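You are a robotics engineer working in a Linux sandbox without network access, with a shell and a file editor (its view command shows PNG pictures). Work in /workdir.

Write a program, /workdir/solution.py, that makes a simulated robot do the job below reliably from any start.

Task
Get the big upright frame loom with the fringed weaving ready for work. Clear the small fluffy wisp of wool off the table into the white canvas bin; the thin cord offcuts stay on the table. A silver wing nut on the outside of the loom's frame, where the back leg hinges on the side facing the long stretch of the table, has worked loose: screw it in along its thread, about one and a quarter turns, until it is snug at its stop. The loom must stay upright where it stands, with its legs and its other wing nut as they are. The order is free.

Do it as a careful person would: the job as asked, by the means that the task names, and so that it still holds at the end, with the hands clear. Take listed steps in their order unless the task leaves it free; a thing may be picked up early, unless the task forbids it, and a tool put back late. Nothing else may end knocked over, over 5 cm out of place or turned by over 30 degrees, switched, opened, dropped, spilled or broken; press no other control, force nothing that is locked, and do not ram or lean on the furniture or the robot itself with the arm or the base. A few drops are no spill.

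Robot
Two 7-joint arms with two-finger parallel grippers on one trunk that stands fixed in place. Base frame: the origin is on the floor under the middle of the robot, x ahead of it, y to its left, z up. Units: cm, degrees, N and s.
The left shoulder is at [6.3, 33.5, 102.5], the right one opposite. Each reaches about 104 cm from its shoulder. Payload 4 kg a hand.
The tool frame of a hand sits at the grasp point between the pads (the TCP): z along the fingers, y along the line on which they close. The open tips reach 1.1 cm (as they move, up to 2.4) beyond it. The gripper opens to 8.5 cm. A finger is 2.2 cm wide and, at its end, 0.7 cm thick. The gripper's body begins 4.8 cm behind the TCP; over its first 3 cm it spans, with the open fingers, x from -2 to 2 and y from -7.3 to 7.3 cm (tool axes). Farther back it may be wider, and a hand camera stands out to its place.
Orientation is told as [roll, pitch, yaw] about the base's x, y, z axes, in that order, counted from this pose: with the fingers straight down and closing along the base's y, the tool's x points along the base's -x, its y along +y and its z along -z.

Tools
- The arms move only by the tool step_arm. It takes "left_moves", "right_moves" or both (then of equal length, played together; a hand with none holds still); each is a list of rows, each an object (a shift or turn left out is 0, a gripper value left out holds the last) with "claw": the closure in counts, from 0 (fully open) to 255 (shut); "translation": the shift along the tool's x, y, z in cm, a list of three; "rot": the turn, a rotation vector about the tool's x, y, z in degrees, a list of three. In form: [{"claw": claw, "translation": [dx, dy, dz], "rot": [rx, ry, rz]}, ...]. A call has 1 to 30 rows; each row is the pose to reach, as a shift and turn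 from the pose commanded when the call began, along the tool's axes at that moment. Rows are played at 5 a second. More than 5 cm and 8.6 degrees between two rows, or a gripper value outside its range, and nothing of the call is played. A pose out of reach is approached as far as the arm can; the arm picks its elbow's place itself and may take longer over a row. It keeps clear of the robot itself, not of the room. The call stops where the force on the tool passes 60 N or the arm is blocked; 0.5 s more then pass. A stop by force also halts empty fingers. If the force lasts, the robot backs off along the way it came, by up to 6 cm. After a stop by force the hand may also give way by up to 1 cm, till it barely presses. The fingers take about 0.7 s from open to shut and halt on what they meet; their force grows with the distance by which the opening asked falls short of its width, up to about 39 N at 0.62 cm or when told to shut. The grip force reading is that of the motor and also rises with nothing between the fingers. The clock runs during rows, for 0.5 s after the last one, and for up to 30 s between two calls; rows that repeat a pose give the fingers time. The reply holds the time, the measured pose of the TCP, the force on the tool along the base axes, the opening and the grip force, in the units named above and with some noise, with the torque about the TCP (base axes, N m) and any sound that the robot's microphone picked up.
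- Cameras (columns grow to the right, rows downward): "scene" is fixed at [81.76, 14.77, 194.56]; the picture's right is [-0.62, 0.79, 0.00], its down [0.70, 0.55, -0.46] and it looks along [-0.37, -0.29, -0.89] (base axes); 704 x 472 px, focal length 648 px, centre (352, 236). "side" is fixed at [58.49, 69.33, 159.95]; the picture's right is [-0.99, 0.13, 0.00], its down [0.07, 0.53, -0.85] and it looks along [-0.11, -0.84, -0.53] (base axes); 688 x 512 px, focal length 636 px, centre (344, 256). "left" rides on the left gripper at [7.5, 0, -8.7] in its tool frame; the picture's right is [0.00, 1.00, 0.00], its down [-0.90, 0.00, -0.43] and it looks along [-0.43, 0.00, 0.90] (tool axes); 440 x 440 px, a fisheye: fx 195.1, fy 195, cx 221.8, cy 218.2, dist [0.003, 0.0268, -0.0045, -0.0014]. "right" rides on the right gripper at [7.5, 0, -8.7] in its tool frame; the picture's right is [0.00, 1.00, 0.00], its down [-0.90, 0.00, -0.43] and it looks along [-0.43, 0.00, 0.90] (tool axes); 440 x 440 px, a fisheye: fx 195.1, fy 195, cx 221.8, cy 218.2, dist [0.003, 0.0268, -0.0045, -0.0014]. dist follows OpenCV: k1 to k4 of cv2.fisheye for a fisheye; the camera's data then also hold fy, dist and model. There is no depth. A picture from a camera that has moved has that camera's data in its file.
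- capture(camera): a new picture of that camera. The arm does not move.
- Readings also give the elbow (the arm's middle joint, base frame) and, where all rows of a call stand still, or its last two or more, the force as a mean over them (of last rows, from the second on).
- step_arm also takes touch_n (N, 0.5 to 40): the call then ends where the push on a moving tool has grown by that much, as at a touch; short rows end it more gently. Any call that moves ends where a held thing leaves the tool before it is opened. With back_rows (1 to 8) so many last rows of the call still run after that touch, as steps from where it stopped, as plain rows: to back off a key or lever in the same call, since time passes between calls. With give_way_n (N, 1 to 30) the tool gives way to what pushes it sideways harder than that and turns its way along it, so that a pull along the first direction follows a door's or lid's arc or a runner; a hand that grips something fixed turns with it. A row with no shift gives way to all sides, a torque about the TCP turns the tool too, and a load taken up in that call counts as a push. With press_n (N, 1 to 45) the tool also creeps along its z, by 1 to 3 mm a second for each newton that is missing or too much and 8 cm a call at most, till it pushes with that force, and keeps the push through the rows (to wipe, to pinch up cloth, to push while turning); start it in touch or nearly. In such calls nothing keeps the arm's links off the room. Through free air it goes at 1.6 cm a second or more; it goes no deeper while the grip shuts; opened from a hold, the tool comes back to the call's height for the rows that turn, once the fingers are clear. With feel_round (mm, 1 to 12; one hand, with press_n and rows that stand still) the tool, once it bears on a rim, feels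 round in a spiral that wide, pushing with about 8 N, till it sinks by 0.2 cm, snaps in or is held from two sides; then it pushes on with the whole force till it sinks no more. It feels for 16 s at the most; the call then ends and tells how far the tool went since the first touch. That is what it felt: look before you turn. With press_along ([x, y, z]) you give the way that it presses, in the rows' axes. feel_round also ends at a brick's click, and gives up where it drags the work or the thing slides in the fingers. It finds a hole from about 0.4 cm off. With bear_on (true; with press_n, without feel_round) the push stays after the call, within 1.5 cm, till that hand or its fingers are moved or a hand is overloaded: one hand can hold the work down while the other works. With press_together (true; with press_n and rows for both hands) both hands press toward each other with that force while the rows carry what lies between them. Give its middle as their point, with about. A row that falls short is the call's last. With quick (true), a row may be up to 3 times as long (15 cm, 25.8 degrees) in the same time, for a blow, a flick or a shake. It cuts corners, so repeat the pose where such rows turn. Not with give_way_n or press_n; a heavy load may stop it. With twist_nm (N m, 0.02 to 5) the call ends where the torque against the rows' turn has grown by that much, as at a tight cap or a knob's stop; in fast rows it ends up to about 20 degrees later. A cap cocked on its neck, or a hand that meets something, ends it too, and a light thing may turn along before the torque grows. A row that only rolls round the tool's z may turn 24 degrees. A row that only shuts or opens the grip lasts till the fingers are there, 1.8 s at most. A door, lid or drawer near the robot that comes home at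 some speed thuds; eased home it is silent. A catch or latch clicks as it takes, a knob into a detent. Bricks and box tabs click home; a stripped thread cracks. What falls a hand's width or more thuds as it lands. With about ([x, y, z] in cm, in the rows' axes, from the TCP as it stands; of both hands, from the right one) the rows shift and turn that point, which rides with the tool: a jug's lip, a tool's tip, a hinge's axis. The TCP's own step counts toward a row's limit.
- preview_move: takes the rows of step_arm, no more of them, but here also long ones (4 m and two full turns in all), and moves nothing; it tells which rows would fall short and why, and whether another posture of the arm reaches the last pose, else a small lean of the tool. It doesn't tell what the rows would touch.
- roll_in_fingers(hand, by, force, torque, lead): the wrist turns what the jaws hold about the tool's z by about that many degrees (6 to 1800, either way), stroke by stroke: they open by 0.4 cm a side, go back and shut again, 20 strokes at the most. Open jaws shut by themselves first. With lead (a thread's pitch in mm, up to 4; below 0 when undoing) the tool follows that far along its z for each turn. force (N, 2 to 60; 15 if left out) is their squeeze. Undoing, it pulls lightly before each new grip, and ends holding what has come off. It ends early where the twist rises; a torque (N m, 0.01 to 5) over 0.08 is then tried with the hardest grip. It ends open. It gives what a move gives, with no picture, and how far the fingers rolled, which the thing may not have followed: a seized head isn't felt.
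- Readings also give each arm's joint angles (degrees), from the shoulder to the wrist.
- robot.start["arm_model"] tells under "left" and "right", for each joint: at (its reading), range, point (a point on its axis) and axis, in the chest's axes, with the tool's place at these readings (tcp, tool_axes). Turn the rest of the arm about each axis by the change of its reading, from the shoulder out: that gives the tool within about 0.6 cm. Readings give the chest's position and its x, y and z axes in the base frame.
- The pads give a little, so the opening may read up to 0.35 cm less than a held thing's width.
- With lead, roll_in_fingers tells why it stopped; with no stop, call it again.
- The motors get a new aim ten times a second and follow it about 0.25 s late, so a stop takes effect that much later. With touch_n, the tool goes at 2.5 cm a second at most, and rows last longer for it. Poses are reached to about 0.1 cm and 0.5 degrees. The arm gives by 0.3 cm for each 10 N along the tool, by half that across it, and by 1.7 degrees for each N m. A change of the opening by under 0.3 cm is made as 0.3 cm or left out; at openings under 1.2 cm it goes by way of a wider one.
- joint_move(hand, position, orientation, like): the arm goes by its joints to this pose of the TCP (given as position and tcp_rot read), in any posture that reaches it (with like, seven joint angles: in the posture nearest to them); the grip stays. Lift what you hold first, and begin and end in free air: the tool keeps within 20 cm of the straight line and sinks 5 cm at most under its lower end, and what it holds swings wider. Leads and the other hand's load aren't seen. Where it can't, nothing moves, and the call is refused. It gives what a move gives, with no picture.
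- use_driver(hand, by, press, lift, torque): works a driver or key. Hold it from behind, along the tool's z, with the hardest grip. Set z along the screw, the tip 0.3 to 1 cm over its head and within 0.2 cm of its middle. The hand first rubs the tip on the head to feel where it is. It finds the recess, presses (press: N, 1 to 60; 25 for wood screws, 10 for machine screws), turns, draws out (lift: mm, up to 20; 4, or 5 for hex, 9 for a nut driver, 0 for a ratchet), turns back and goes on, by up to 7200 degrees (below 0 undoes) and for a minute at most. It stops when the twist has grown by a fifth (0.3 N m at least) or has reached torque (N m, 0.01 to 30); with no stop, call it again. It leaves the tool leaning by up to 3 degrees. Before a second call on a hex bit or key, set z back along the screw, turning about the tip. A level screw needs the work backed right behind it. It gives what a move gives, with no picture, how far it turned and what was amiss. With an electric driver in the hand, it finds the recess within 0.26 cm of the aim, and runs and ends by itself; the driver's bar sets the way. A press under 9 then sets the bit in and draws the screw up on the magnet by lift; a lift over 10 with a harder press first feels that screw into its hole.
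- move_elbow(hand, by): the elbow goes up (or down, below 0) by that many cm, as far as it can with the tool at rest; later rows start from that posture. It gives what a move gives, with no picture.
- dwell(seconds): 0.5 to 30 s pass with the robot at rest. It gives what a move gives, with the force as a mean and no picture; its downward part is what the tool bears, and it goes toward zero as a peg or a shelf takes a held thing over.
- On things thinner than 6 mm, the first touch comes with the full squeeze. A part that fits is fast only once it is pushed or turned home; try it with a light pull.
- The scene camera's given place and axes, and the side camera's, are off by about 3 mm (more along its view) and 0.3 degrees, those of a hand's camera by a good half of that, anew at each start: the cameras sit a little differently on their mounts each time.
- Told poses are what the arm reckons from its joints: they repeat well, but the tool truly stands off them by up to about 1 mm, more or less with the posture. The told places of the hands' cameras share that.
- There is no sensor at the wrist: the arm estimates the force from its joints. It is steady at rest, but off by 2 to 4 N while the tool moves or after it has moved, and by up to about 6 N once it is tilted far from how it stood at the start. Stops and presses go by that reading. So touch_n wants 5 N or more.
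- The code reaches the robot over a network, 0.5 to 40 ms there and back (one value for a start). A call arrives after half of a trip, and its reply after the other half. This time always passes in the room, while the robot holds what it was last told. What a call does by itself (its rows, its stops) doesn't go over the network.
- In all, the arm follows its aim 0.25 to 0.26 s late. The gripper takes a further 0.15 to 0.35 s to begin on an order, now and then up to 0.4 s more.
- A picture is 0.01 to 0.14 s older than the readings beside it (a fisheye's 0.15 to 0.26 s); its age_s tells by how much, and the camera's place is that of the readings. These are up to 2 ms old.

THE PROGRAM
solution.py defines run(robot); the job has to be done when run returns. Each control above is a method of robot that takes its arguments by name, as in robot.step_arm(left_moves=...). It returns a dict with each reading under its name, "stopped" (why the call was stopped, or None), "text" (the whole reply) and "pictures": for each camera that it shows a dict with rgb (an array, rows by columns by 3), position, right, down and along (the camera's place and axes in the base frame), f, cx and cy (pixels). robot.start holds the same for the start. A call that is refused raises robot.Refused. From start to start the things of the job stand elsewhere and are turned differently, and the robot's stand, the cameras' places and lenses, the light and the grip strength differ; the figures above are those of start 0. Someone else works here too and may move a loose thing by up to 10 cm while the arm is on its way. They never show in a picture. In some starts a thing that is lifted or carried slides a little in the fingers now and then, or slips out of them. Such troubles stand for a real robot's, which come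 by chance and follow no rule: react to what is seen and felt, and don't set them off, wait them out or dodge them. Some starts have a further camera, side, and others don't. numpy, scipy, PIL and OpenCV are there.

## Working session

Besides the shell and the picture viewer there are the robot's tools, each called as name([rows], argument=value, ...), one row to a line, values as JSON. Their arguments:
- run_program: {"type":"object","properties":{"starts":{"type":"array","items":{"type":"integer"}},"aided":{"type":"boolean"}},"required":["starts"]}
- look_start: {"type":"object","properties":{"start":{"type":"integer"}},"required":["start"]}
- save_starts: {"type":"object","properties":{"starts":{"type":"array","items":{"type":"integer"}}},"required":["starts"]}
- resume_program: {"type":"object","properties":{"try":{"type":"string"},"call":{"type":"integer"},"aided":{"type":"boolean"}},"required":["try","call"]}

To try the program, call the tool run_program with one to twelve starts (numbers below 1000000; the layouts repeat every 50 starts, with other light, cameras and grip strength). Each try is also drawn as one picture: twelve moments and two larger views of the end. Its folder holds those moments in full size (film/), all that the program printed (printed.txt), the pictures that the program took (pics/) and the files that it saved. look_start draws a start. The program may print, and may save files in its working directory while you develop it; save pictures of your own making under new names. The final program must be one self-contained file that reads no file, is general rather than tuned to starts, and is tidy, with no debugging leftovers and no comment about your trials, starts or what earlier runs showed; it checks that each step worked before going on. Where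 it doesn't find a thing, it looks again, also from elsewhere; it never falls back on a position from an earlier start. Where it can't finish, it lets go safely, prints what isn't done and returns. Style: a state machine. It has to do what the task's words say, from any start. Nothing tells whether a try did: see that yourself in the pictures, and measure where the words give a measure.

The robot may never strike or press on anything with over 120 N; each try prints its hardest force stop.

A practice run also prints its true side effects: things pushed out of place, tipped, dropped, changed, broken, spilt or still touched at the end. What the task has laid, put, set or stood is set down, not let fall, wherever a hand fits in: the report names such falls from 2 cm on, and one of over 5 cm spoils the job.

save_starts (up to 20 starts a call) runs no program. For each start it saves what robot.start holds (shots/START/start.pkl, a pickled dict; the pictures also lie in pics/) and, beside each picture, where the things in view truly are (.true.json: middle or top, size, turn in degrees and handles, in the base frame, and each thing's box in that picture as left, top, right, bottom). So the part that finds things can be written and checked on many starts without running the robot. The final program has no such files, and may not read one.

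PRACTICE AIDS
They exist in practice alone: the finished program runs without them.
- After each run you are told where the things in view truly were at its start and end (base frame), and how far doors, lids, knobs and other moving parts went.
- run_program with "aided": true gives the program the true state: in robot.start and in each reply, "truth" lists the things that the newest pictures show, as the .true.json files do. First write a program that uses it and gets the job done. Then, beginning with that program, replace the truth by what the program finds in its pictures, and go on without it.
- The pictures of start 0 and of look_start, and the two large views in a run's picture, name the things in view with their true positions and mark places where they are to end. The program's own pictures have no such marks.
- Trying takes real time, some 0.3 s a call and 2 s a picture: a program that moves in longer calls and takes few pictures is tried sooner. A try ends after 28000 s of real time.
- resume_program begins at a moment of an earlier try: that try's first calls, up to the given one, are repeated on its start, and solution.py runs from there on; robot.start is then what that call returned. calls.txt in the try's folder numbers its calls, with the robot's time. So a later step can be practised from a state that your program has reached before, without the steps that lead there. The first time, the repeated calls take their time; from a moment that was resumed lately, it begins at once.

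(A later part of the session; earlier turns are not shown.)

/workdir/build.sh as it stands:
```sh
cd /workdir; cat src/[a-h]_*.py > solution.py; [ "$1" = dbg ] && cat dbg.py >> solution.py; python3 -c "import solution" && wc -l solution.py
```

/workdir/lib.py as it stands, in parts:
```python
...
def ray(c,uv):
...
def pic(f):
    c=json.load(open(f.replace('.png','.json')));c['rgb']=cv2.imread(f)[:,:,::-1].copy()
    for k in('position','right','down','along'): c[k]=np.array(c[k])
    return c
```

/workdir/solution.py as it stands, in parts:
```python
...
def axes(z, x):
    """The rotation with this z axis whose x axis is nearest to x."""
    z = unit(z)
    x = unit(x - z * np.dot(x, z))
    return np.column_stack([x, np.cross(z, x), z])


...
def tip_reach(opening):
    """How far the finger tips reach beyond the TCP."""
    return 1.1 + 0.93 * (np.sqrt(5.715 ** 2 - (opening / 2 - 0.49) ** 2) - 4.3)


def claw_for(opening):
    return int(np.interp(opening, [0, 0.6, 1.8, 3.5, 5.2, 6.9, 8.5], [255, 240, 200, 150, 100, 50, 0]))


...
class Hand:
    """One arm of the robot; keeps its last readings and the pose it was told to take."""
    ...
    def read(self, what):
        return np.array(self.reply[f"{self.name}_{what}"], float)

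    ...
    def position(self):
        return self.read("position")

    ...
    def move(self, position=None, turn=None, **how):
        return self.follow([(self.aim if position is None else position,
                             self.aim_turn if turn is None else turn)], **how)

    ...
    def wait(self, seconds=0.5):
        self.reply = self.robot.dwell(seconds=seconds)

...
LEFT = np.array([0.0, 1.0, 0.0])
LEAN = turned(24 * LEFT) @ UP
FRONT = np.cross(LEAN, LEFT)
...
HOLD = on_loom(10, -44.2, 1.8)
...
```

resume_program(try="039_start23", call=11, aided=true)

```text
start 23: the program ran to its end; ended at 145 s after 155 calls; force stops 0; side effects: none; picture: runs/040_start23/film.png
truly, at the start (base frame, cm): wisp of wool middle [100.1, -11.2, 76.1], turned -147.0 degrees; left wing nut middle [61.4, -18.8, 112.8], turned to 450.0 degrees (shut 0.0, open 450.0); frame loom middle [56.8, -42.5, 102.8], turned -90.0 degrees; chunky yarn ball middle [57.2, 5.2, 91.8], turned -90.0 degrees
truly, at the end (base frame, cm): wisp of wool middle [100.1, -11.2, 76.1], turned -147.0 degrees; left wing nut middle [62.8, -18.9, 111.9], turned to 450.0 degrees (shut 0.0, open 450.0); right wing nut middle [62.1, -66.3, 111.9], turned to 120.0 degrees (shut 0.0, open 450.0); right loom leg middle [70.7, -65.4, 94.5], turned to 53.9 degrees (shut 0.0, open 80.0); frame loom middle [57.4, -42.5, 102.2], turned -91.0 degrees; chunky yarn ball middle [57.2, 5.2, 91.8], turned -90.0 degrees; fine thread spool middle [60.5, -73.7, 80.1], turned -90.0 degrees
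truly, parts that move: left wing nut turns from 0 (shut) to 450 (open) degrees: 450 at the start, 450 to 450 on the way, 450 at the end; left loom leg turns from 0 (shut) to 80 (open) degrees: 48 at the start, 48 to 48 on the way, 48 at the end; right loom leg turns from 0 (shut) to 80 (open) degrees: 48 at the start, 47.9 to 53.9 on the way, 53.9 at the end; right wing nut turns from 0 (shut) to 450 (open) degrees: 120 at the start, 120 to 120 on the way, 120 at the end
[ 59.21 -63.47 124.67] 2.82 [[ 0.99997318 -0.00712635  0.00168851]
 [ 0.00710167  0.99987398  0.01419844]
 [-0.00178948 -0.01418607  0.99989777]] (48.0, array([ 61.4, -65.2, 112.8]))
2.7 2.75 0 hit None true off -0.02 48.0 48.0 [ 61.4 -65.2 112.8] [ 61.4 -65.2 112.8]
2.7 2.75 -0.2 hit None true off -0.18 48.0 48.0 [ 61.4 -65.2 112.8] [ 61.4 -65.2 112.8]
2.7 2.75 0.15 hit None true off 0.13 48.0 47.9 [ 61.4 -65.2 112.8] [ 61.4 -65.2 112.8]
2.7 2.75 -0.35 hit None true off -0.38 52.2 52.2 [ 62.6 -65.1 112.2] [ 62.6 -65.1 112.2]
2.7 2.72 0.3 hit None true off 0.15 52.2 52.2 [ 62.6 -65.1 112.2] [ 62.6 -65.1 112.2]
2.7 2.82 -0.5 hit 1.7000000000000002 true off -0.48 52.3 52.5 [ 62.6 -65.1 112.2] [ 62.5 -65.1 112.1]
2.7 2.82 0.45 hit 0.9500000000000002 true off 0.57 52.7 52.9 [ 62.4 -65.1 112.1] [ 62.6 -65.  112.2]
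3.4 3.55 0 hit 0.9500000000000002 true off 0.07 53.1 53.1 [ 62.3 -65.1 112. ] [ 62.5 -65.1 112.1]
3.4 3.49 -0.3 hit None true off -0.31 53.9 53.9 [ 62.2 -65.2 111.9] [ 62.1 -65.2 111.9]
3.4 3.49 -0.6 hit None true off -0.58 53.9 53.9 [ 62.1 -65.2 111.9] [ 62.1 -65.2 111.9]
3.4 3.55 0.2 hit 0.7000000000000002 true off 0.35 53.9 53.9 [ 62.1 -65.2 111.9] [ 62.3 -65.1 112. ]
```

```bash
cd /workdir; bash build.sh; cat >> solution.py <<'E'

def run(robot):
    h = Hand(robot, 'right')
    def state():
        T = {t['name']: t for t in h.reply.get('truth') or []}
        return T['right loom leg']['now'], np.array(T['right loom leg']['pivot']).tolist()
    R = axes(-FRONT, LEAN)
    hold = np.array([61.4, -19.3, 0]) + HOLD
    h.move(hold + 4 * FRONT, R, claw=claw_for(4.2)); h.wait()
    for out in np.arange(2.0, -0.5, -0.1):
        h.move(hold + out * FRONT, R)
        print('%.1f tip %.2f' % (out, tip_reach(h.opening) - (h.position - hold) @ FRONT), state(), h.read('wrist_force'))
        if abs(state()[0] - 48) > 0.45: break
E
cat > tv.py <<'E'
from lib import *
a,b=pic('runs/039_start23/pics/008_right.png'),pic('runs/039_start23/pics/012_right.png')
for p,q in (((610,207),(1003-792,368)),((756,356),(830-792,362))):
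    M=0;v=0
    for c,uv in ((a,p),(b,q)):
        d=ray(c,np.array(uv)/1.8);P=np.eye(3)-np.outer(d,d);M=M+P;v=v+P@c['position']
    print(np.linalg.solve(M,v))
E
python3 tv.py
```

```text
1407 solution.py
[ 110.45160397 -103.50117426  119.91058489]
[  68.35121198 -102.71902955  120.65945085]
```

resume_program(try="039_start23", call=11, aided=true)

```text
start 23: the program ran to its end; ended at 34 s after 9 calls; force stops 0; side effects: none; picture: runs/041_start23/film.png
truly, at the start (base frame, cm): wisp of wool middle [100.1, -11.2, 76.1], turned -147.0 degrees; left wing nut middle [61.4, -18.8, 112.8], turned to 450.0 degrees (shut 0.0, open 450.0); frame loom middle [56.8, -42.5, 102.8], turned -90.0 degrees; chunky yarn ball middle [57.2, 5.2, 91.8], turned -90.0 degrees
truly, at the end (base frame, cm): wisp of wool middle [100.1, -11.2, 76.1], turned -147.0 degrees; left wing nut middle [62.5, -19.0, 112.1], turned to 450.0 degrees (shut 0.0, open 450.0); right wing nut middle [62.5, -66.4, 112.1], turned to 120.0 degrees (shut 0.0, open 450.0); right loom leg middle [70.8, -65.3, 94.7], turned to 52.5 degrees (shut 0.0, open 80.0); frame loom middle [57.5, -42.7, 102.4], turned -90.0 degrees; chunky yarn ball middle [57.2, 5.2, 91.8], turned -90.0 degrees; fine thread spool middle [60.5, -73.7, 80.1], turned -90.0 degrees
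truly, parts that move: left wing nut turns from 0 (shut) to 450 (open) degrees: 450 at the start, 450 to 450 on the way, 450 at the end; right wing nut turns from 0 (shut) to 450 (open) degrees: 120 at the start, 120 to 120 on the way, 120 at the end; right loom leg turns from 0 (shut) to 80 (open) degrees: 48 at the start, 48 to 52.5 on the way, 52.5 at the end
2.0 tip 0.20 (48.0, [61.4, -65.2, 112.8]) [0.4 1.5 2.8]
1.9 tip 0.34 (48.0, [61.4, -65.2, 112.8]) [0.  1.4 1.4]
1.8 tip 0.37 (48.0, [61.4, -65.2, 112.8]) [0.  1.2 0.9]
1.7 tip 0.43 (48.0, [61.4, -65.2, 112.8]) [-0.3  0.4  1.3]
1.6 tip 0.44 (48.0, [61.4, -65.2, 112.8]) [-2.2 -0.2  3.1]
1.5 tip 0.45 (48.0, [61.4, -65.2, 112.8]) [-4.9  0.3  3.3]
1.4 tip 0.74 (52.5, [62.5, -65.3, 112.1]) [ 1.   0.2 -0.2]
```

```bash
cd /workdir; bash build.sh; cat >> solution.py <<'E'

def run(robot):
    h = Hand(robot, 'right')
    def state():
        T = {t['name']: t for t in h.reply.get('truth') or []}
        return T['right loom leg']['now'], np.array(T['right loom leg']['pivot']).tolist()
    R = axes(-FRONT, LEAN)
    hold = np.array([61.4, -19.3, 0]) + HOLD
    h.move(hold + 4 * FRONT, R, claw=claw_for(3.2)); h.wait()
    for face in (1.25, 1.1, 1.0, 0.9, 1.35, 1.45, 1.55, 1.65):
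        off = face - h.opening / 2
        h.move(hold + 3.3 * FRONT + off * LEFT, R, stride=0.4)
        lags, fs, ys, fix = [], [], [], 0
        for out in np.arange(3.0, 0.95, -0.15):
            fix -= 0.5 * (h.position[1] - hold[1] - off)
            h.move(hold + out * FRONT + (off + fix) * LEFT, R)
            lags.append((h.position - hold) @ FRONT - out); fs.append(h.read('wrist_force') @ FRONT); ys.append(h.position[1] - hold[1] - off)
            if lags[-1] - np.median(lags) > 0.17: break
        print(face, h.opening, 'out %.2f' % out, state(), '\n  lag', *np.round(np.array(lags) * 100).astype(int), '\n  F', *np.round(fs).astype(int), '\n  y', *np.round(np.array(ys) * 100).astype(int))
        h.move(hold + 3.3 * FRONT + (off + fix) * LEFT, R, stride=0.3)
E
```

```text
1407 solution.py
```

resume_program(try="039_start23", call=11, aided=true)

```text
start 23: the program ran to its end; ended at 133 s after 130 calls; force stops 0; side effects: none; picture: runs/042_start23/film.png
truly, at the start (base frame, cm): wisp of wool middle [100.1, -11.2, 76.1], turned -147.0 degrees; left wing nut middle [61.4, -18.8, 112.8], turned to 450.0 degrees (shut 0.0, open 450.0); frame loom middle [56.8, -42.5, 102.8], turned -90.0 degrees; chunky yarn ball middle [57.2, 5.2, 91.8], turned -90.0 degrees
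truly, at the end (base frame, cm): wisp of wool middle [100.1, -11.2, 76.1], turned -147.0 degrees; left wing nut middle [62.9, -18.9, 112.1], turned to 450.0 degrees (shut 0.0, open 450.0); right wing nut middle [62.4, -66.4, 112.1], turned to 120.0 degrees (shut 0.0, open 450.0); right loom leg middle [70.8, -65.4, 94.6], turned to 52.9 degrees (shut 0.0, open 80.0); frame loom middle [57.6, -42.6, 102.3], turned -91.0 degrees; chunky yarn ball middle [57.2, 5.2, 91.8], turned -90.0 degrees
truly, parts that move: left wing nut turns from 0 (shut) to 450 (open) degrees: 450 at the start, 450 to 450 on the way, 450 at the end; right wing nut turns from 0 (shut) to 450 (open) degrees: 120 at the start, 120 to 120 on the way, 120 at the end; right loom leg turns from 0 (shut) to 80 (open) degrees: 48 at the start, 48 to 52.9 on the way, 52.9 at the end
1.25 3.26 out 1.05 (48.0, [61.4, -65.2, 112.8]) 
  lag 2 2 3 6 2 3 0 4 2 6 3 1 -2 4 
  F 1 0 0 1 1 0 1 0 1 0 0 -1 -1 -2 
  y 3 0 4 -2 -7 3 -2 2 -3 6 2 -2 -6 -4
1.1 3.26 out 1.05 (48.0, [61.4, -65.2, 112.8]) 
  lag -1 0 -2 4 -1 4 0 1 2 3 0 1 1 1 
  F 0 0 0 0 0 0 0 0 0 0 0 0 0 0 
  y 0 3 4 -2 -5 1 0 -2 3 -2 2 -2 2 -3
1.0 3.26 out 1.05 (48.0, [61.4, -65.2, 112.8]) 
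  lag 4 0 7 6 -3 4 0 3 5 5 6 0 1 3 
  F -1 0 0 0 0 1 0 -1 -1 -1 -1 -1 1 0 
  y 8 -2 1 -2 2 5 -2 0 -4 4 0 -2 -4 -2
0.9 3.26 out 1.05 (52.9, [62.4, -65.3, 112.1]) 
  lag 0 2 0 -3 4 1 4 2 4 6 2 0 2 2 
  F 0 0 1 0 0 0 0 -1 0 -1 0 0 -1 0 
  y 1 3 -2 1 4 -1 -3 3 -2 1 -1 -5 1 -3
1.35 3.26 out 1.05 (52.9, [62.4, -65.3, 112.1]) 
  lag 3 4 5 -2 2 3 0 1 0 7 9 0 1 -1 
  F 1 0 0 1 0 0 0 -1 0 -1 0 0 0 0 
  y 2 -2 5 2 6 -1 -2 -5 -2 4 -1 -2 2 -4
1.45 3.26 out 1.05 (52.9, [62.4, -65.3, 112.1]) 
  lag 1 -3 0 0 2 -2 2 3 2 4 6 4 2 3 
  F 0 0 1 1 1 0 0 -1 0 0 0 0 0 1 
  y 2 -4 1 -2 2 -1 -3 1 -2 3 -2 5 -3 4
1.55 3.26 out 1.05 (52.9, [62.4, -65.3, 112.1]) 
  lag -3 1 5 2 -1 2 -1 3 2 1 1 -4 7 4 
  F 0 0 0 0 -1 0 0 0 1 0 0 -1 0 0 
  y 5 -1 5 0 -6 1 0 7 1 -1 1 0 1 -2
1.65 3.26 out 1.05 (52.9, [62.4, -65.3, 112.1]) 
  lag 1 1 0 1 5 3 2 1 4 2 1 1 4 2 
  F 1 0 0 0 0 0 0 -1 0 0 1 0 1 0 
  y 5 -1 -4 2 -3 5 3 -1 2 -1 -2 0 5 1
```

```bash
cd /workdir; ls; wc -l src/*; cat build.sh
```

```text
H.npy
aid.py
base.py
build.sh
dbg.py
ed.py
focus.py
kin.py
lg.sh
lgw.sh
lib.py
m_kin.py
mon.py
mont.py
nutd.py
nutx.py
nutx2.py
pics
runs
shots
solution.py
src
start0
sweep.py
t19.py
t_ball.py
t_drag.py
t_fw.py
t_grasp.py
t_hold.py
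t_near.py
t_nut.py
t_plan.py
t_route.py
t_see.py
tab.py
tv.py
wire.py
   98 src/a_geom.py
  319 src/b_arm.py
  123 src/c_hand.py
   80 src/d_camera.py
   77 src/e_shapes.py
   80 src/f_things.py
   90 src/g_spot.py
  540 src/h_job.py
 1407 total
cd /workdir; cat src/[a-h]_*.py > solution.py; [ "$1" = dbg ] && cat dbg.py >> solution.py; python3 -c "import solution" && wc -l solution.py
```

```bash
cd /workdir; cat src/h_job.py
```

```text
# ---------------------------------------------------------------- the job

LEFT_PARKED = np.array([-45.0, 16, -15, 53, 4, 105, 137])
LEFT_AT_NUT = np.array([4.0, 48, -28, 84, -90, 59, 133])
LEFT_LOOKING = np.array([10.0, 20, -15, 80, 0, 50, 0])
RIGHT_AT_BAR = np.array([-12.0, 0, 61, 99, -68, 71, 92])
RIGHT_LOOKING = np.array([58.0, 51, 71, 45, -39, 77, -20])
TRUNK = [box(np.array([5, 0, 87]), [11, 42, 3]), rod(90 * UP, 160 * UP, 4)]

# Where a hand stands, and where it points, to look around; both in the loom's frame.
SURVEYS = [([2, 20, 124], [0.55, -0.55, -0.65]), ([0, 34, 126], [0.65, 0.05, -0.75])]
LOOKOUTS = [([8, 15, 110], [0.5, -0.05, -0.85]), ([20, 9, 108], [0.62, -0.1, -0.78]),
            ([12, 12, 116], [0.6, -0.35, -0.72]), ([-2, 22, 114], [0.4, 0.2, -0.9])]

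NUT_TURN = 450.0
LAST_STROKE = 135.0
WING_PLAY = 14.0
STAND_OFF = 2.75
CLEAR_MATCH = 0.89
FAIR_GRIP = -1.4
NUT_JOB = "the wing nut is not screwed home"
WISP_JOB = "the wisp is not in the bin"
BALL_JOB = "the rope ball is not back in its place"


class Job:
    """The state machine: each state does one step, checks it and returns the state that follows."""

    def __init__(self, robot):
        self.robot = robot
        self.left, self.right = Hand(robot, "left"), Hand(robot, "right")
        self.undone = {NUT_JOB: "it was not begun", WISP_JOB: "it was not begun"}
        self.part, self.tries = NUT_JOB, Counter()
        self.places, self.surveys = {}, []
        self.hold = self.nut = self.wings = self.mount_error = None
        self.nut_turned, self.stand_off = 0.0, STAND_OFF
        self.snug = self.wisp_released = False
        self.lookout = self.wisp = self.plan = self.then = self.held = None
        self.ball_home = self.ball_shift = None

    def run(self):
        state = self.survey
        while state:
            try:
                state = state()
            except (Trouble, self.robot.Refused) as trouble:
                state = self.after_trouble(state, trouble)
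        for part, why in self.undone.items():
            print(f"Not done: {part} ({why}).")

    def after_trouble(self, state, trouble):
        """Goes on with letting go, and then with whatever can still be done."""
        if self.part in self.undone:
            self.undone[self.part] = str(trouble)
        if state == self.finish:
            return None
        if self.part != NUT_JOB or "loom" not in self.places:
            return self.finish
        return self.leave_loom if state != self.leave_loom else self.finish

    def count_try(self, what, most):
        self.tries[what] += 1
        if self.tries[what] > most:
            raise Trouble(f"{most} tries to {what} failed")

    # ---- helpers

    @property
    def loom(self):
        return self.places["loom"]

    def solids(self, but=None):
        return TRUNK + [solid for name, place in self.places.items() if name != but
                        for solid in KINDS[name].solids(place)]

    def planner(self, hand, but=None, extra=()):
        return Planner(hand.chain, self.solids(but) + list(extra), self.tries.total())

    def posture(self, hand, position, turn, seed):
        q, miss = hand.chain.inverse(position, turn, seed[None])
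        if miss[0] > 0.3 or self.planner(hand).room(q)[0] < 2:
            raise Trouble(f"the {hand.name} hand cannot stand at {position.round()}")
        return q[0]

    def travel(self, hand, q):
        other = self.left if hand is self.right else self.right
        for posture in self.planner(hand, extra=other.solids()).route(hand.joints, q):
            hand.swing_to(posture)

    def views_from(self, hand, stands, seed):
        """Takes the hand to each of the stands that it can reach, and gives its picture from there."""
        for position, pointing in stands:
            try:
                q = self.posture(hand, self.loom.spot(position), axes(self.loom.way(pointing), UP), seed)
            except Trouble:
                continue
            self.travel(hand, q)
            yield hand.look()

    def fixed_views(self, pictures=None):
        """The pictures of the fixed cameras, without the arms."""
        names = [name for name in ("scene", "side") if name in self.robot.start["pictures"]]
        pictures = pictures or {name: self.robot.capture(camera=name)["pictures"][name] for name in names}
        return [self.left.mask(self.right.mask(Camera(pictures[name]))) for name in names]

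    def locate(self, name, cameras, around=(68, -5), within=(38, 70)):
        """Finds a thing. Once known, it is sought near its place, and only a clear match counts as a move."""
        kind, known = KINDS[name], self.places.get(name)
        place = kind.find(cameras, *((known.middle[:2], 13) if known else (around, within)))
        if place and known and place.distance(known) > 2.5 and place.match < kind.least_match + 0.15:
            return None
        if place:
            self.places[name] = place
        return place

    # ---- states: the wing nut

    def survey(self):
        """Finds the loom and what stands near it."""
        pictures = self.robot.start["pictures"]
        self.surveys = self.fixed_views(pictures) + [hand.mask(Camera(pictures[hand.name]))
                                                     for hand in (self.left, self.right)]
        for turn_away in (0, 25, 50):
            if turn_away:
                self.left.swing_to(self.left.joints - [25, 0, 0, 0, 0, 0, 0])
                self.surveys = self.fixed_views() + [self.left.look(), self.right.look()]
            if self.locate("loom", self.surveys, (60, -20), (25, 30)):
                for name in ("bin", "rope ball", "spool"):
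                    self.locate(name, self.surveys, (65, 10), (35, 50))
                return self.steady_loom
        raise Trouble("the loom is not to be seen")

    def steady_loom(self):
        """Holds the loom by its far side bar, since its legs splay at a light push.

        The inner finger has to slip in between the bar and the warp. Two pictures with the
        wrist rolled half a turn between them cancel the error in the camera's mount.
        """
        self.count_try("take hold of the loom", 3)
        hand, front = self.right, self.loom.way(FRONT)
        guess = self.loom.spot(HOLD)
        self.travel(hand, self.posture(hand, guess + (9 + self.tries["take hold of the loom"]) * front,
                                       axes(-front, self.loom.way(LEAN)), RIGHT_AT_BAR))
        hand.open_to(8.5)
        found = []
        for roll in (-180, 180):
            found.append(replace(FAR_BAR, yaws=[self.loom.yaw]).find([hand.look()], guess[:2], (3.5, 2.5)))
            hand.roll(roll, swing=20)
        if not all(found) or np.any(np.abs(found[0].middle - found[1].middle) > [2.5, 0.9, 1]):
            return self.steady_loom
        self.hold = (found[0].middle + found[1].middle) / 2 + HOLD[2] * UP
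        self.fix_loom(self.loom.middle)
        front = self.loom.way(FRONT)
        hand.way_out = [(self.hold + out * front, axes(-front, self.loom.way(LEAN))) for out in (0.7, 5, 10)]
        hand.follow([hand.way_out[1]], claw=claw_for(2.7))
        hand.follow([hand.way_out[0]], stride=0.5)
        hand.move(claw=255)
        if 1.6 < hand.opening < 2.4:
            return self.find_nut
        hand.open_to(2.7)
        hand.back_out()
        return self.steady_loom

    def fix_loom(self, origin):
        """Sets the loom's place from a point below its wing nut and the point where it is held."""
        span = self.hold - origin
        self.places["loom"] = Place(origin * [1, 1, 0],
                                    np.degrees(np.arctan2(span[0], -span[1]) - np.arctan2(HOLD[0], -HOLD[1])))

    def find_nut(self):
        """Measures the nut from four sides, which also tells the error in the camera's mount."""
        self.count_try("find the wing nut", 4)
        hand, axis = self.left, self.loom.way(LEFT)
        guess = self.loom.spot(HINGE)
        if not hand.way_out:
            self.travel(hand, self.posture(hand, guess + 10 * axis, axes(-axis, UP), LEFT_AT_NUT))
        station = guess + (3.8 + 0.6 * self.tries["find the wing nut"]) * axis
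        cameras, tools = [], []
        for roll, rise in ((0, 0), (0, -7), (-180, 0), (-180, 7)):
            if not rise:
                hand.move(station + axis)
                self.roll_left_to(roll)
            hand.move(station + rise * UP, claw=0)
            hand.way_out = [(guess + 12 * axis, hand.aim_turn)]
            cameras.append(hand.look())
            tools.append(hand.turn)
        sighted = spot_washer(cameras, guess, axis, 2.5)
        if sighted is None:
            return self.find_nut
        washer, mount_error, misfit = cross_sights(cameras, sighted, tools)
        beyond_frame = (washer - self.hold) @ axis + HOLD[1]
        if misfit > 0.25 or abs(washer[2] - HINGE[2]) > 1.5 or abs(beyond_frame) > 1.2:
            return self.find_nut
        self.nut, self.mount_error = washer - beyond_frame * axis, mount_error
        self.fix_loom(self.nut)
        self.wings = -spot_wings(zip(cameras[1::2], sighted[1::2]), axis)
        return self.grip_nut

    def left_roll(self):
        """The left hand's roll from where its camera is upright, counted on through whole turns of the wrist."""
        lean, wrist = self.left.aim_turn.T @ UP, self.left.joints[6] - LEFT_AT_NUT[6]
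        return wrist + (180 - np.degrees(np.arctan2(lean[1], lean[0])) - wrist) % 360 - 180

    def roll_left_to(self, roll):
        self.left.roll(roll - self.left_roll(), swing=20)

    def grip_nut(self):
        """Shuts the jaws on the nut's hub, along its wings, with the wrist wound back.

        A narrower grip has caught only the wings and a wider one the washer, so the depth is changed.
        """
        self.count_try("grip the wing nut", 14)
        hand, axis = self.left, self.loom.way(LEFT)
        least = self.left_roll() - hand.joints[6] - 160
        self.wings = least + (self.wings - least) % 180
        turn = axes(-axis, UP) @ turned(UP * self.wings)
        hand.move(self.nut + 5.5 * axis, claw=claw_for(2.4))
        self.roll_left_to(self.wings)
        hand.way_out = [(self.nut + 12 * axis, turn)]
        hand.move(self.nut + 5 * axis, turn)
        hand.move(self.nut + self.stand_off * axis, stride=0.7)
        hand.move(claw=255)
        if 0.65 < hand.opening < 1.25:
            return self.turn_nut
        self.stand_off += 0.2 if hand.opening > 1 else -0.2
        self.let_go_of_nut()
        if abs(self.stand_off - STAND_OFF) < 0.5:
            return self.grip_nut
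        self.stand_off = STAND_OFF
        return self.find_nut

    def let_go_of_nut(self):
        hand, axis = self.left, self.loom.way(LEFT)
        hand.open_to(3.2)
        hand.way_out = [(self.nut + 12 * axis, hand.aim_turn)]
        hand.move(self.nut + 5.5 * axis)

    def turn_nut(self):
        """One stroke: turns the nut by a share of its way, or till its stop pries the jaws apart.

        The nut clamps the leg toward its end, so that part is turned without letting go.
        """
        hand, free_turn = self.left, NUT_TURN - LAST_STROKE - self.nut_turned
        share = free_turn / np.ceil(free_turn / 120) if free_turn > 20 else 200
        most, stroke = min(share + WING_PLAY, 164 - hand.joints[6]), 0
        least_opening, self.snug = hand.opening, False
        while not self.snug and stroke < most:
            near_stop = self.nut_turned + stroke > NUT_TURN - 60
            step = min(6 if near_stop else 32, most - stroke)
            stopped = not hand.roll(step, swing=3 if near_stop else 8)
            stroke += step
            least_opening = min(least_opening, hand.opening)
            self.snug = stopped or hand.opening > least_opening + 0.45
        if self.snug:
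            hand.roll(-10, swing=3)
        self.note_turn(max(stroke - WING_PLAY - 10 * self.snug, 0))
        self.let_go_of_nut()
        return self.check_nut

    def note_turn(self, angle):
        self.wings, self.nut_turned = self.wings + angle, self.nut_turned + angle

    def check_nut(self):
        """Sees how far the wings have really come and where the nut is now; an early stop is tried again."""
        hand, axis = self.left, self.loom.way(LEFT)
        hand.move(self.nut + 4.5 * axis - 7 * hand.aim_turn[:, 0], claw=0)
        cameras = [hand.look()]
        sighted, shifted = spot_washer(cameras, self.nut, axis, 0.8), False
        if sighted is not None:
            self.note_turn((-spot_wings(zip(cameras, sighted), axis) - self.wings + 90) % 180 - 90)
            nut = sighted[0] + hand.turn[:, :2] @ self.mount_error
            shifted = np.linalg.norm(nut - self.nut) > 0.6
            self.nut = self.nut if shifted else nut
        self.tries["stop"] += self.snug
        if not self.snug or (self.nut_turned < NUT_TURN - 25 and self.tries["stop"] < 3):
            return self.find_nut if shifted else self.grip_nut
        if self.nut_turned < NUT_TURN - 90:
            raise Trouble(f"it sticks after {self.nut_turned:.0f} degrees")
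        del self.undone[NUT_JOB]
        return self.leave_loom

    def leave_loom(self):
        """Lets go with the left hand first, as the right one still steadies the loom."""
        for hand, opening in ((self.left, 3.2), (self.right, 2.7)):
            if hand.opening < opening - 0.3:
                hand.open_to(opening)
            hand.back_out()
        self.part = WISP_JOB
        return self.look_around

    # ---- states: the wisp

    def look_around(self):
        """Finds the rest of what stands in the way, and parks the left arm."""
        if self.nut is not None:
            self.roll_left_to(0)
        self.left.open_to(8.5)
        self.surveys += self.views_from(self.left, SURVEYS, LEFT_LOOKING)
        self.travel(self.left, LEFT_PARKED)
        self.surveys += self.fixed_views()
        for name in KINDS:
            if name not in self.places:
                self.locate(name, [camera.without(self.solids()) for camera in self.surveys])
        return self.find_wisp

    def look_out(self):
        """Gives the right hand's picture from one lookout after another, and then those of the fixed cameras.

        From the first lookout it also sees whether one of the loose things has been moved.
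        """
        self.right.open_to(8.5)
        fixed = []
        for camera in self.views_from(self.right, LOOKOUTS, RIGHT_LOOKING):
            if not fixed:
                self.lookout, fixed = self.right.joints, self.fixed_views()
                for name in ("bin", "rope ball", "spool"):
                    self.locate(name, [camera, *fixed])
            yield camera
        if not fixed:
            raise Trouble("the hand cannot look over the table")
        yield from fixed

    def find_wisp(self):
        """Looks for the wisp on the table; once it was set down, it must be gone from there.

        Something pale that stands above the table seems to lie elsewhere in each picture, unlike the wisp.
        """
        self.count_try("pick up the wisp", 12)
        around, within = self.loom.spot([16, 12, 0])[:2], (31, 42)
        sightings = []
        for camera in self.look_out():
            sightings += filter(None, [spot_wisp(camera.without(self.solids()), around, within)])
            if sightings and sightings[-1].match > CLEAR_MATCH:
                break
        sure = [wisp for wisp in sightings
                if wisp.match > CLEAR_MATCH or sum(wisp.distance(other) < 2.5 for other in sightings) > 1]
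        self.wisp = max(sure if sure or self.wisp_released else sightings, key=lambda wisp: wisp.match, default=None)
        if self.wisp:
            self.wisp_released = False
            return self.choose_reach
        if not self.wisp_released:
            raise Trouble("it is not to be seen on the table")
        del self.undone[WISP_JOB]
        return self.return_ball

    def choose_reach(self):
        """Grips the wisp if there is a fair grip; if not, first makes for a better one."""
        planner = self.planner(self.right)
        grips, self.plan = planner.grips(self.wisp), None
        if grips[0, 0] < FAIR_GRIP:
            ways, better = heading(np.arange(0, 360, 20) + 7 * self.tries.total()), grips[0, 0] + 0.7
            if not self.plan_drag(planner, ways, better):
                self.plan_ball_aside(ways, max(better, FAIR_GRIP))
        if not self.plan:
            self.plan, self.then = planner.grip(grips, self.lookout), self.grip_wisp
        return self.reach_in if self.plan else self.find_wisp

    def plan_drag(self, planner, ways, least_merit):
        """Plans to drag the wisp with one finger, the way that leads to the best grip."""
        presses = planner.presses(self.wisp)
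        if presses[0, 0] < 0.5 or self.tries["drag"] >= 4:
            return None
        ends = [(replace(self.wisp, middle=self.wisp.middle + 6 * way), way) for way in ways]
        merits = [(planner.grips(end)[0, 0], way) for end, way in ends if planner.gap(end.middle) > 5]
        for merit, way in sorted(merits, key=lambda pair: -pair[0]):
            if merit > least_merit and not self.plan:
                self.plan, self.then = planner.drag(presses, way, self.lookout), self.drag_wisp
        return self.plan

    def plan_ball_aside(self, ways, least_merit):
        """Plans to push the rope ball away from the wisp, the way that leads to the best grip."""
        if "rope ball" not in self.places or BALL_JOB in self.undone:
            return
        ball, others = self.places["rope ball"].spot(BALL_HEIGHT * UP), self.planner(self.right, "rope ball")
        merits = [(self.with_ball_shifted(shift).grips(self.wisp)[0, 0], shift) for shift in 7 * ways
                  if unit(shift) @ unit(ball - self.wisp.middle) > 0.3 and others.gap(ball + shift) > BALL_RADIUS + 1]
        for merit, shift in sorted(merits, key=lambda pair: -pair[0]):
            if merit > least_merit and not self.plan:
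                self.plan_shove(shift)

    def with_ball_shifted(self, shift):
        ball = Place(self.places["rope ball"].middle + shift, 0)
        return self.planner(self.right, "rope ball", KINDS["rope ball"].solids(ball))

    def plan_shove(self, shift):
        self.plan = self.planner(self.right).shove(self.places["rope ball"], shift,
                                                   self.with_ball_shifted(shift), self.lookout)
        self.ball_shift, self.then = shift, self.push_ball
        return self.plan

    def reach_in(self):
        """Takes the hand along the planned way; just short of the wisp it looks whether that still lies there."""
        hand, way = self.right, self.plan.way_in
        self.travel(hand, way[0])
        hand.open_to(self.plan.opening)
        hand.way_out = hand.poses(way[::-1])
        for first in range(0, len(way) - 4, 4):
            hand.match_elbow(way[first])
            if not hand.follow(hand.poses(way[:-3][first + 1:first + 5]), touch_n=12):
                return self.withdraw
        hand.match_elbow(way[-4])
        if self.then != self.push_ball:
            seen = spot_wisp(hand.look().without(self.solids()), self.wisp.middle[:2], 12)
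            if seen and seen.distance(self.wisp) > 1.5:
                return self.withdraw
        if not hand.follow(hand.poses(way[-3:]), stride=1, touch_n=12):
            return self.withdraw
        hand.way_out = hand.poses(self.plan.way_out)
        return self.then

    def withdraw(self):
        self.right.back_out()
        return self.find_wisp if WISP_JOB in self.undone else self.return_ball

    def drag_wisp(self):
        self.tries["drag"] += 1
        self.right.follow(self.right.poses(self.plan.slide), stride=1)
        return self.withdraw

    def push_ball(self):
        ball = self.places["rope ball"]
        if BALL_JOB not in self.undone:
            self.undone[BALL_JOB], self.ball_home = "it was pushed aside", ball
        self.right.follow(self.right.poses(self.plan.slide), stride=0.5)
        self.places["rope ball"] = Place(ball.middle + self.ball_shift, 0)
        return self.withdraw

    def return_ball(self):
        """Pushes the rope ball back, if it had to be moved, till it is seen where it stood."""
        self.part = BALL_JOB
        if BALL_JOB not in self.undone:
            return self.finish
        next(self.look_out())
        shift = self.ball_home.middle - self.places["rope ball"].middle
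        if np.linalg.norm(shift) < 2.5:
            del self.undone[BALL_JOB]
            return self.finish
        self.count_try("push the rope ball back", 4)
        return self.reach_in if self.plan_shove(shift) else self.return_ball

    def grip_wisp(self):
        """Shuts the jaws in stages, keeping their tips just above the table, and lifts."""
        hand, opening = self.right, self.plan.opening
        start, turn = hand.aim, hand.aim_turn
        for width in (*np.linspace(opening, 3.4, int((opening - 3.4) / 1.3) + 2)[1:], 2.6):
            position = start - turn[:, 2] * (tip_reach(width) - tip_reach(opening))
            position[2] = TABLE + 0.15 - lowest_edge(turn, width)[2]
            hand.move(position, claw=claw_for(width) if width > 3 else 255)
        hand.move(claw=255)
        self.held = turn.T @ turned(UP * self.wisp.yaw), turn.T @ (self.wisp.middle - hand.aim)
        self.held[1][1] = 0
        if not self.holds_wisp():
            hand.move(hand.aim + 0.8 * UP, claw=claw_for(min(opening, 5)))
        hand.back_out()
        return self.carry_wisp if self.holds_wisp() else self.find_wisp

    def holds_wisp(self):
        return 0.6 < self.right.opening < 4.4 and self.right.read("grasp_force") > 8

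    def carry_wisp(self):
        """Takes the wisp over the bin, and sees from there that the bin still stands where it stood."""
        self.count_try("bring the wisp over the bin", 6)
        hand = self.right
        if "bin" not in self.places:
            self.travel(hand, self.lookout)
            if not self.locate("bin", self.surveys + self.fixed_views() + [hand.look()]):
                raise Trouble("the bin is not to be seen")
        planned = self.places["bin"]
        yarn = YARN.find(self.surveys, planned.spot([1, -7, 0])[:2], 4) or Place(planned.spot([1, -7.4, 0]), 0)
        planner = self.planner(hand, "bin", BIN_WALL(planned) + YARN.solids(yarn))
        spot = planned.middle + (ROVING_TOP + WISP_HALF[2]) * UP
        high, low = planner.lowering(spot, self.held, self.release_opening(), self.lookout)
        try:
            self.travel(hand, high)
        except Trouble:
            if self.holds_wisp():
                raise
        cameras = [hand.look()] + self.fixed_views()
        if not self.holds_wisp():
            return self.find_wisp
        found = self.locate("bin", cameras)
        if found is None or found.distance(planned) > 1.5:
            self.surveys = cameras
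            return self.carry_wisp
        hand.way_out = hand.poses(np.array([low, high]))
        return self.set_down

    def release_opening(self):
        return min(2.3 * self.right.opening + 1, 8.4)

    def set_down(self):
        """Lowers the wisp till it rests on what is in the bin, and lets go.

        The force reading drifts while the arm moves, so a touch only counts once it is met twice.
        """
        hand = self.right
        expected, turn = hand.way_out[0]
        hand.move(expected + 3 * UP, turn, touch_n=12)
        touched = np.inf
        for _ in range(5):
            if hand.move(expected - 2.5 * UP, turn, stride=0.3, touch_n=5) or touched - hand.position[2] < 0.5:
                break
            touched = hand.position[2]
            hand.move(hand.aim + 0.6 * UP)
        if not self.holds_wisp():
            return self.withdraw
        if hand.aim[2] > expected[2] + 3.5:
            hand.back_out()
            return self.carry_wisp
        hand.move(hand.aim + 0.3 * UP)
        hand.open_to(self.release_opening())
        hand.back_out()
        return self.check_wisp

    def check_wisp(self):
        """Makes sure that the wisp has left the fingers and is no longer on the table."""
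        hand = self.right
        hand.move(claw=255)
        if self.holds_wisp():
            return self.carry_wisp
        self.wisp_released = True
        return self.find_wisp

    def finish(self):
        """Lets go, and takes both hands clear of everything."""
        self.part = None
        if self.holds_wisp() and not self.right.way_out:
            self.right.way_out = [(self.right.aim, self.right.aim_turn)]
            self.right.move(np.r_[self.right.aim[:2], TABLE + 3], touch_n=7)
        for hand in (self.left, self.right):
            if hand.way_out:
                hand.open_to(max(hand.opening + 0.8, 2.7))
                hand.back_out()
            hand.open_to(8.5)


def run(robot):
    Job(robot).run()
```

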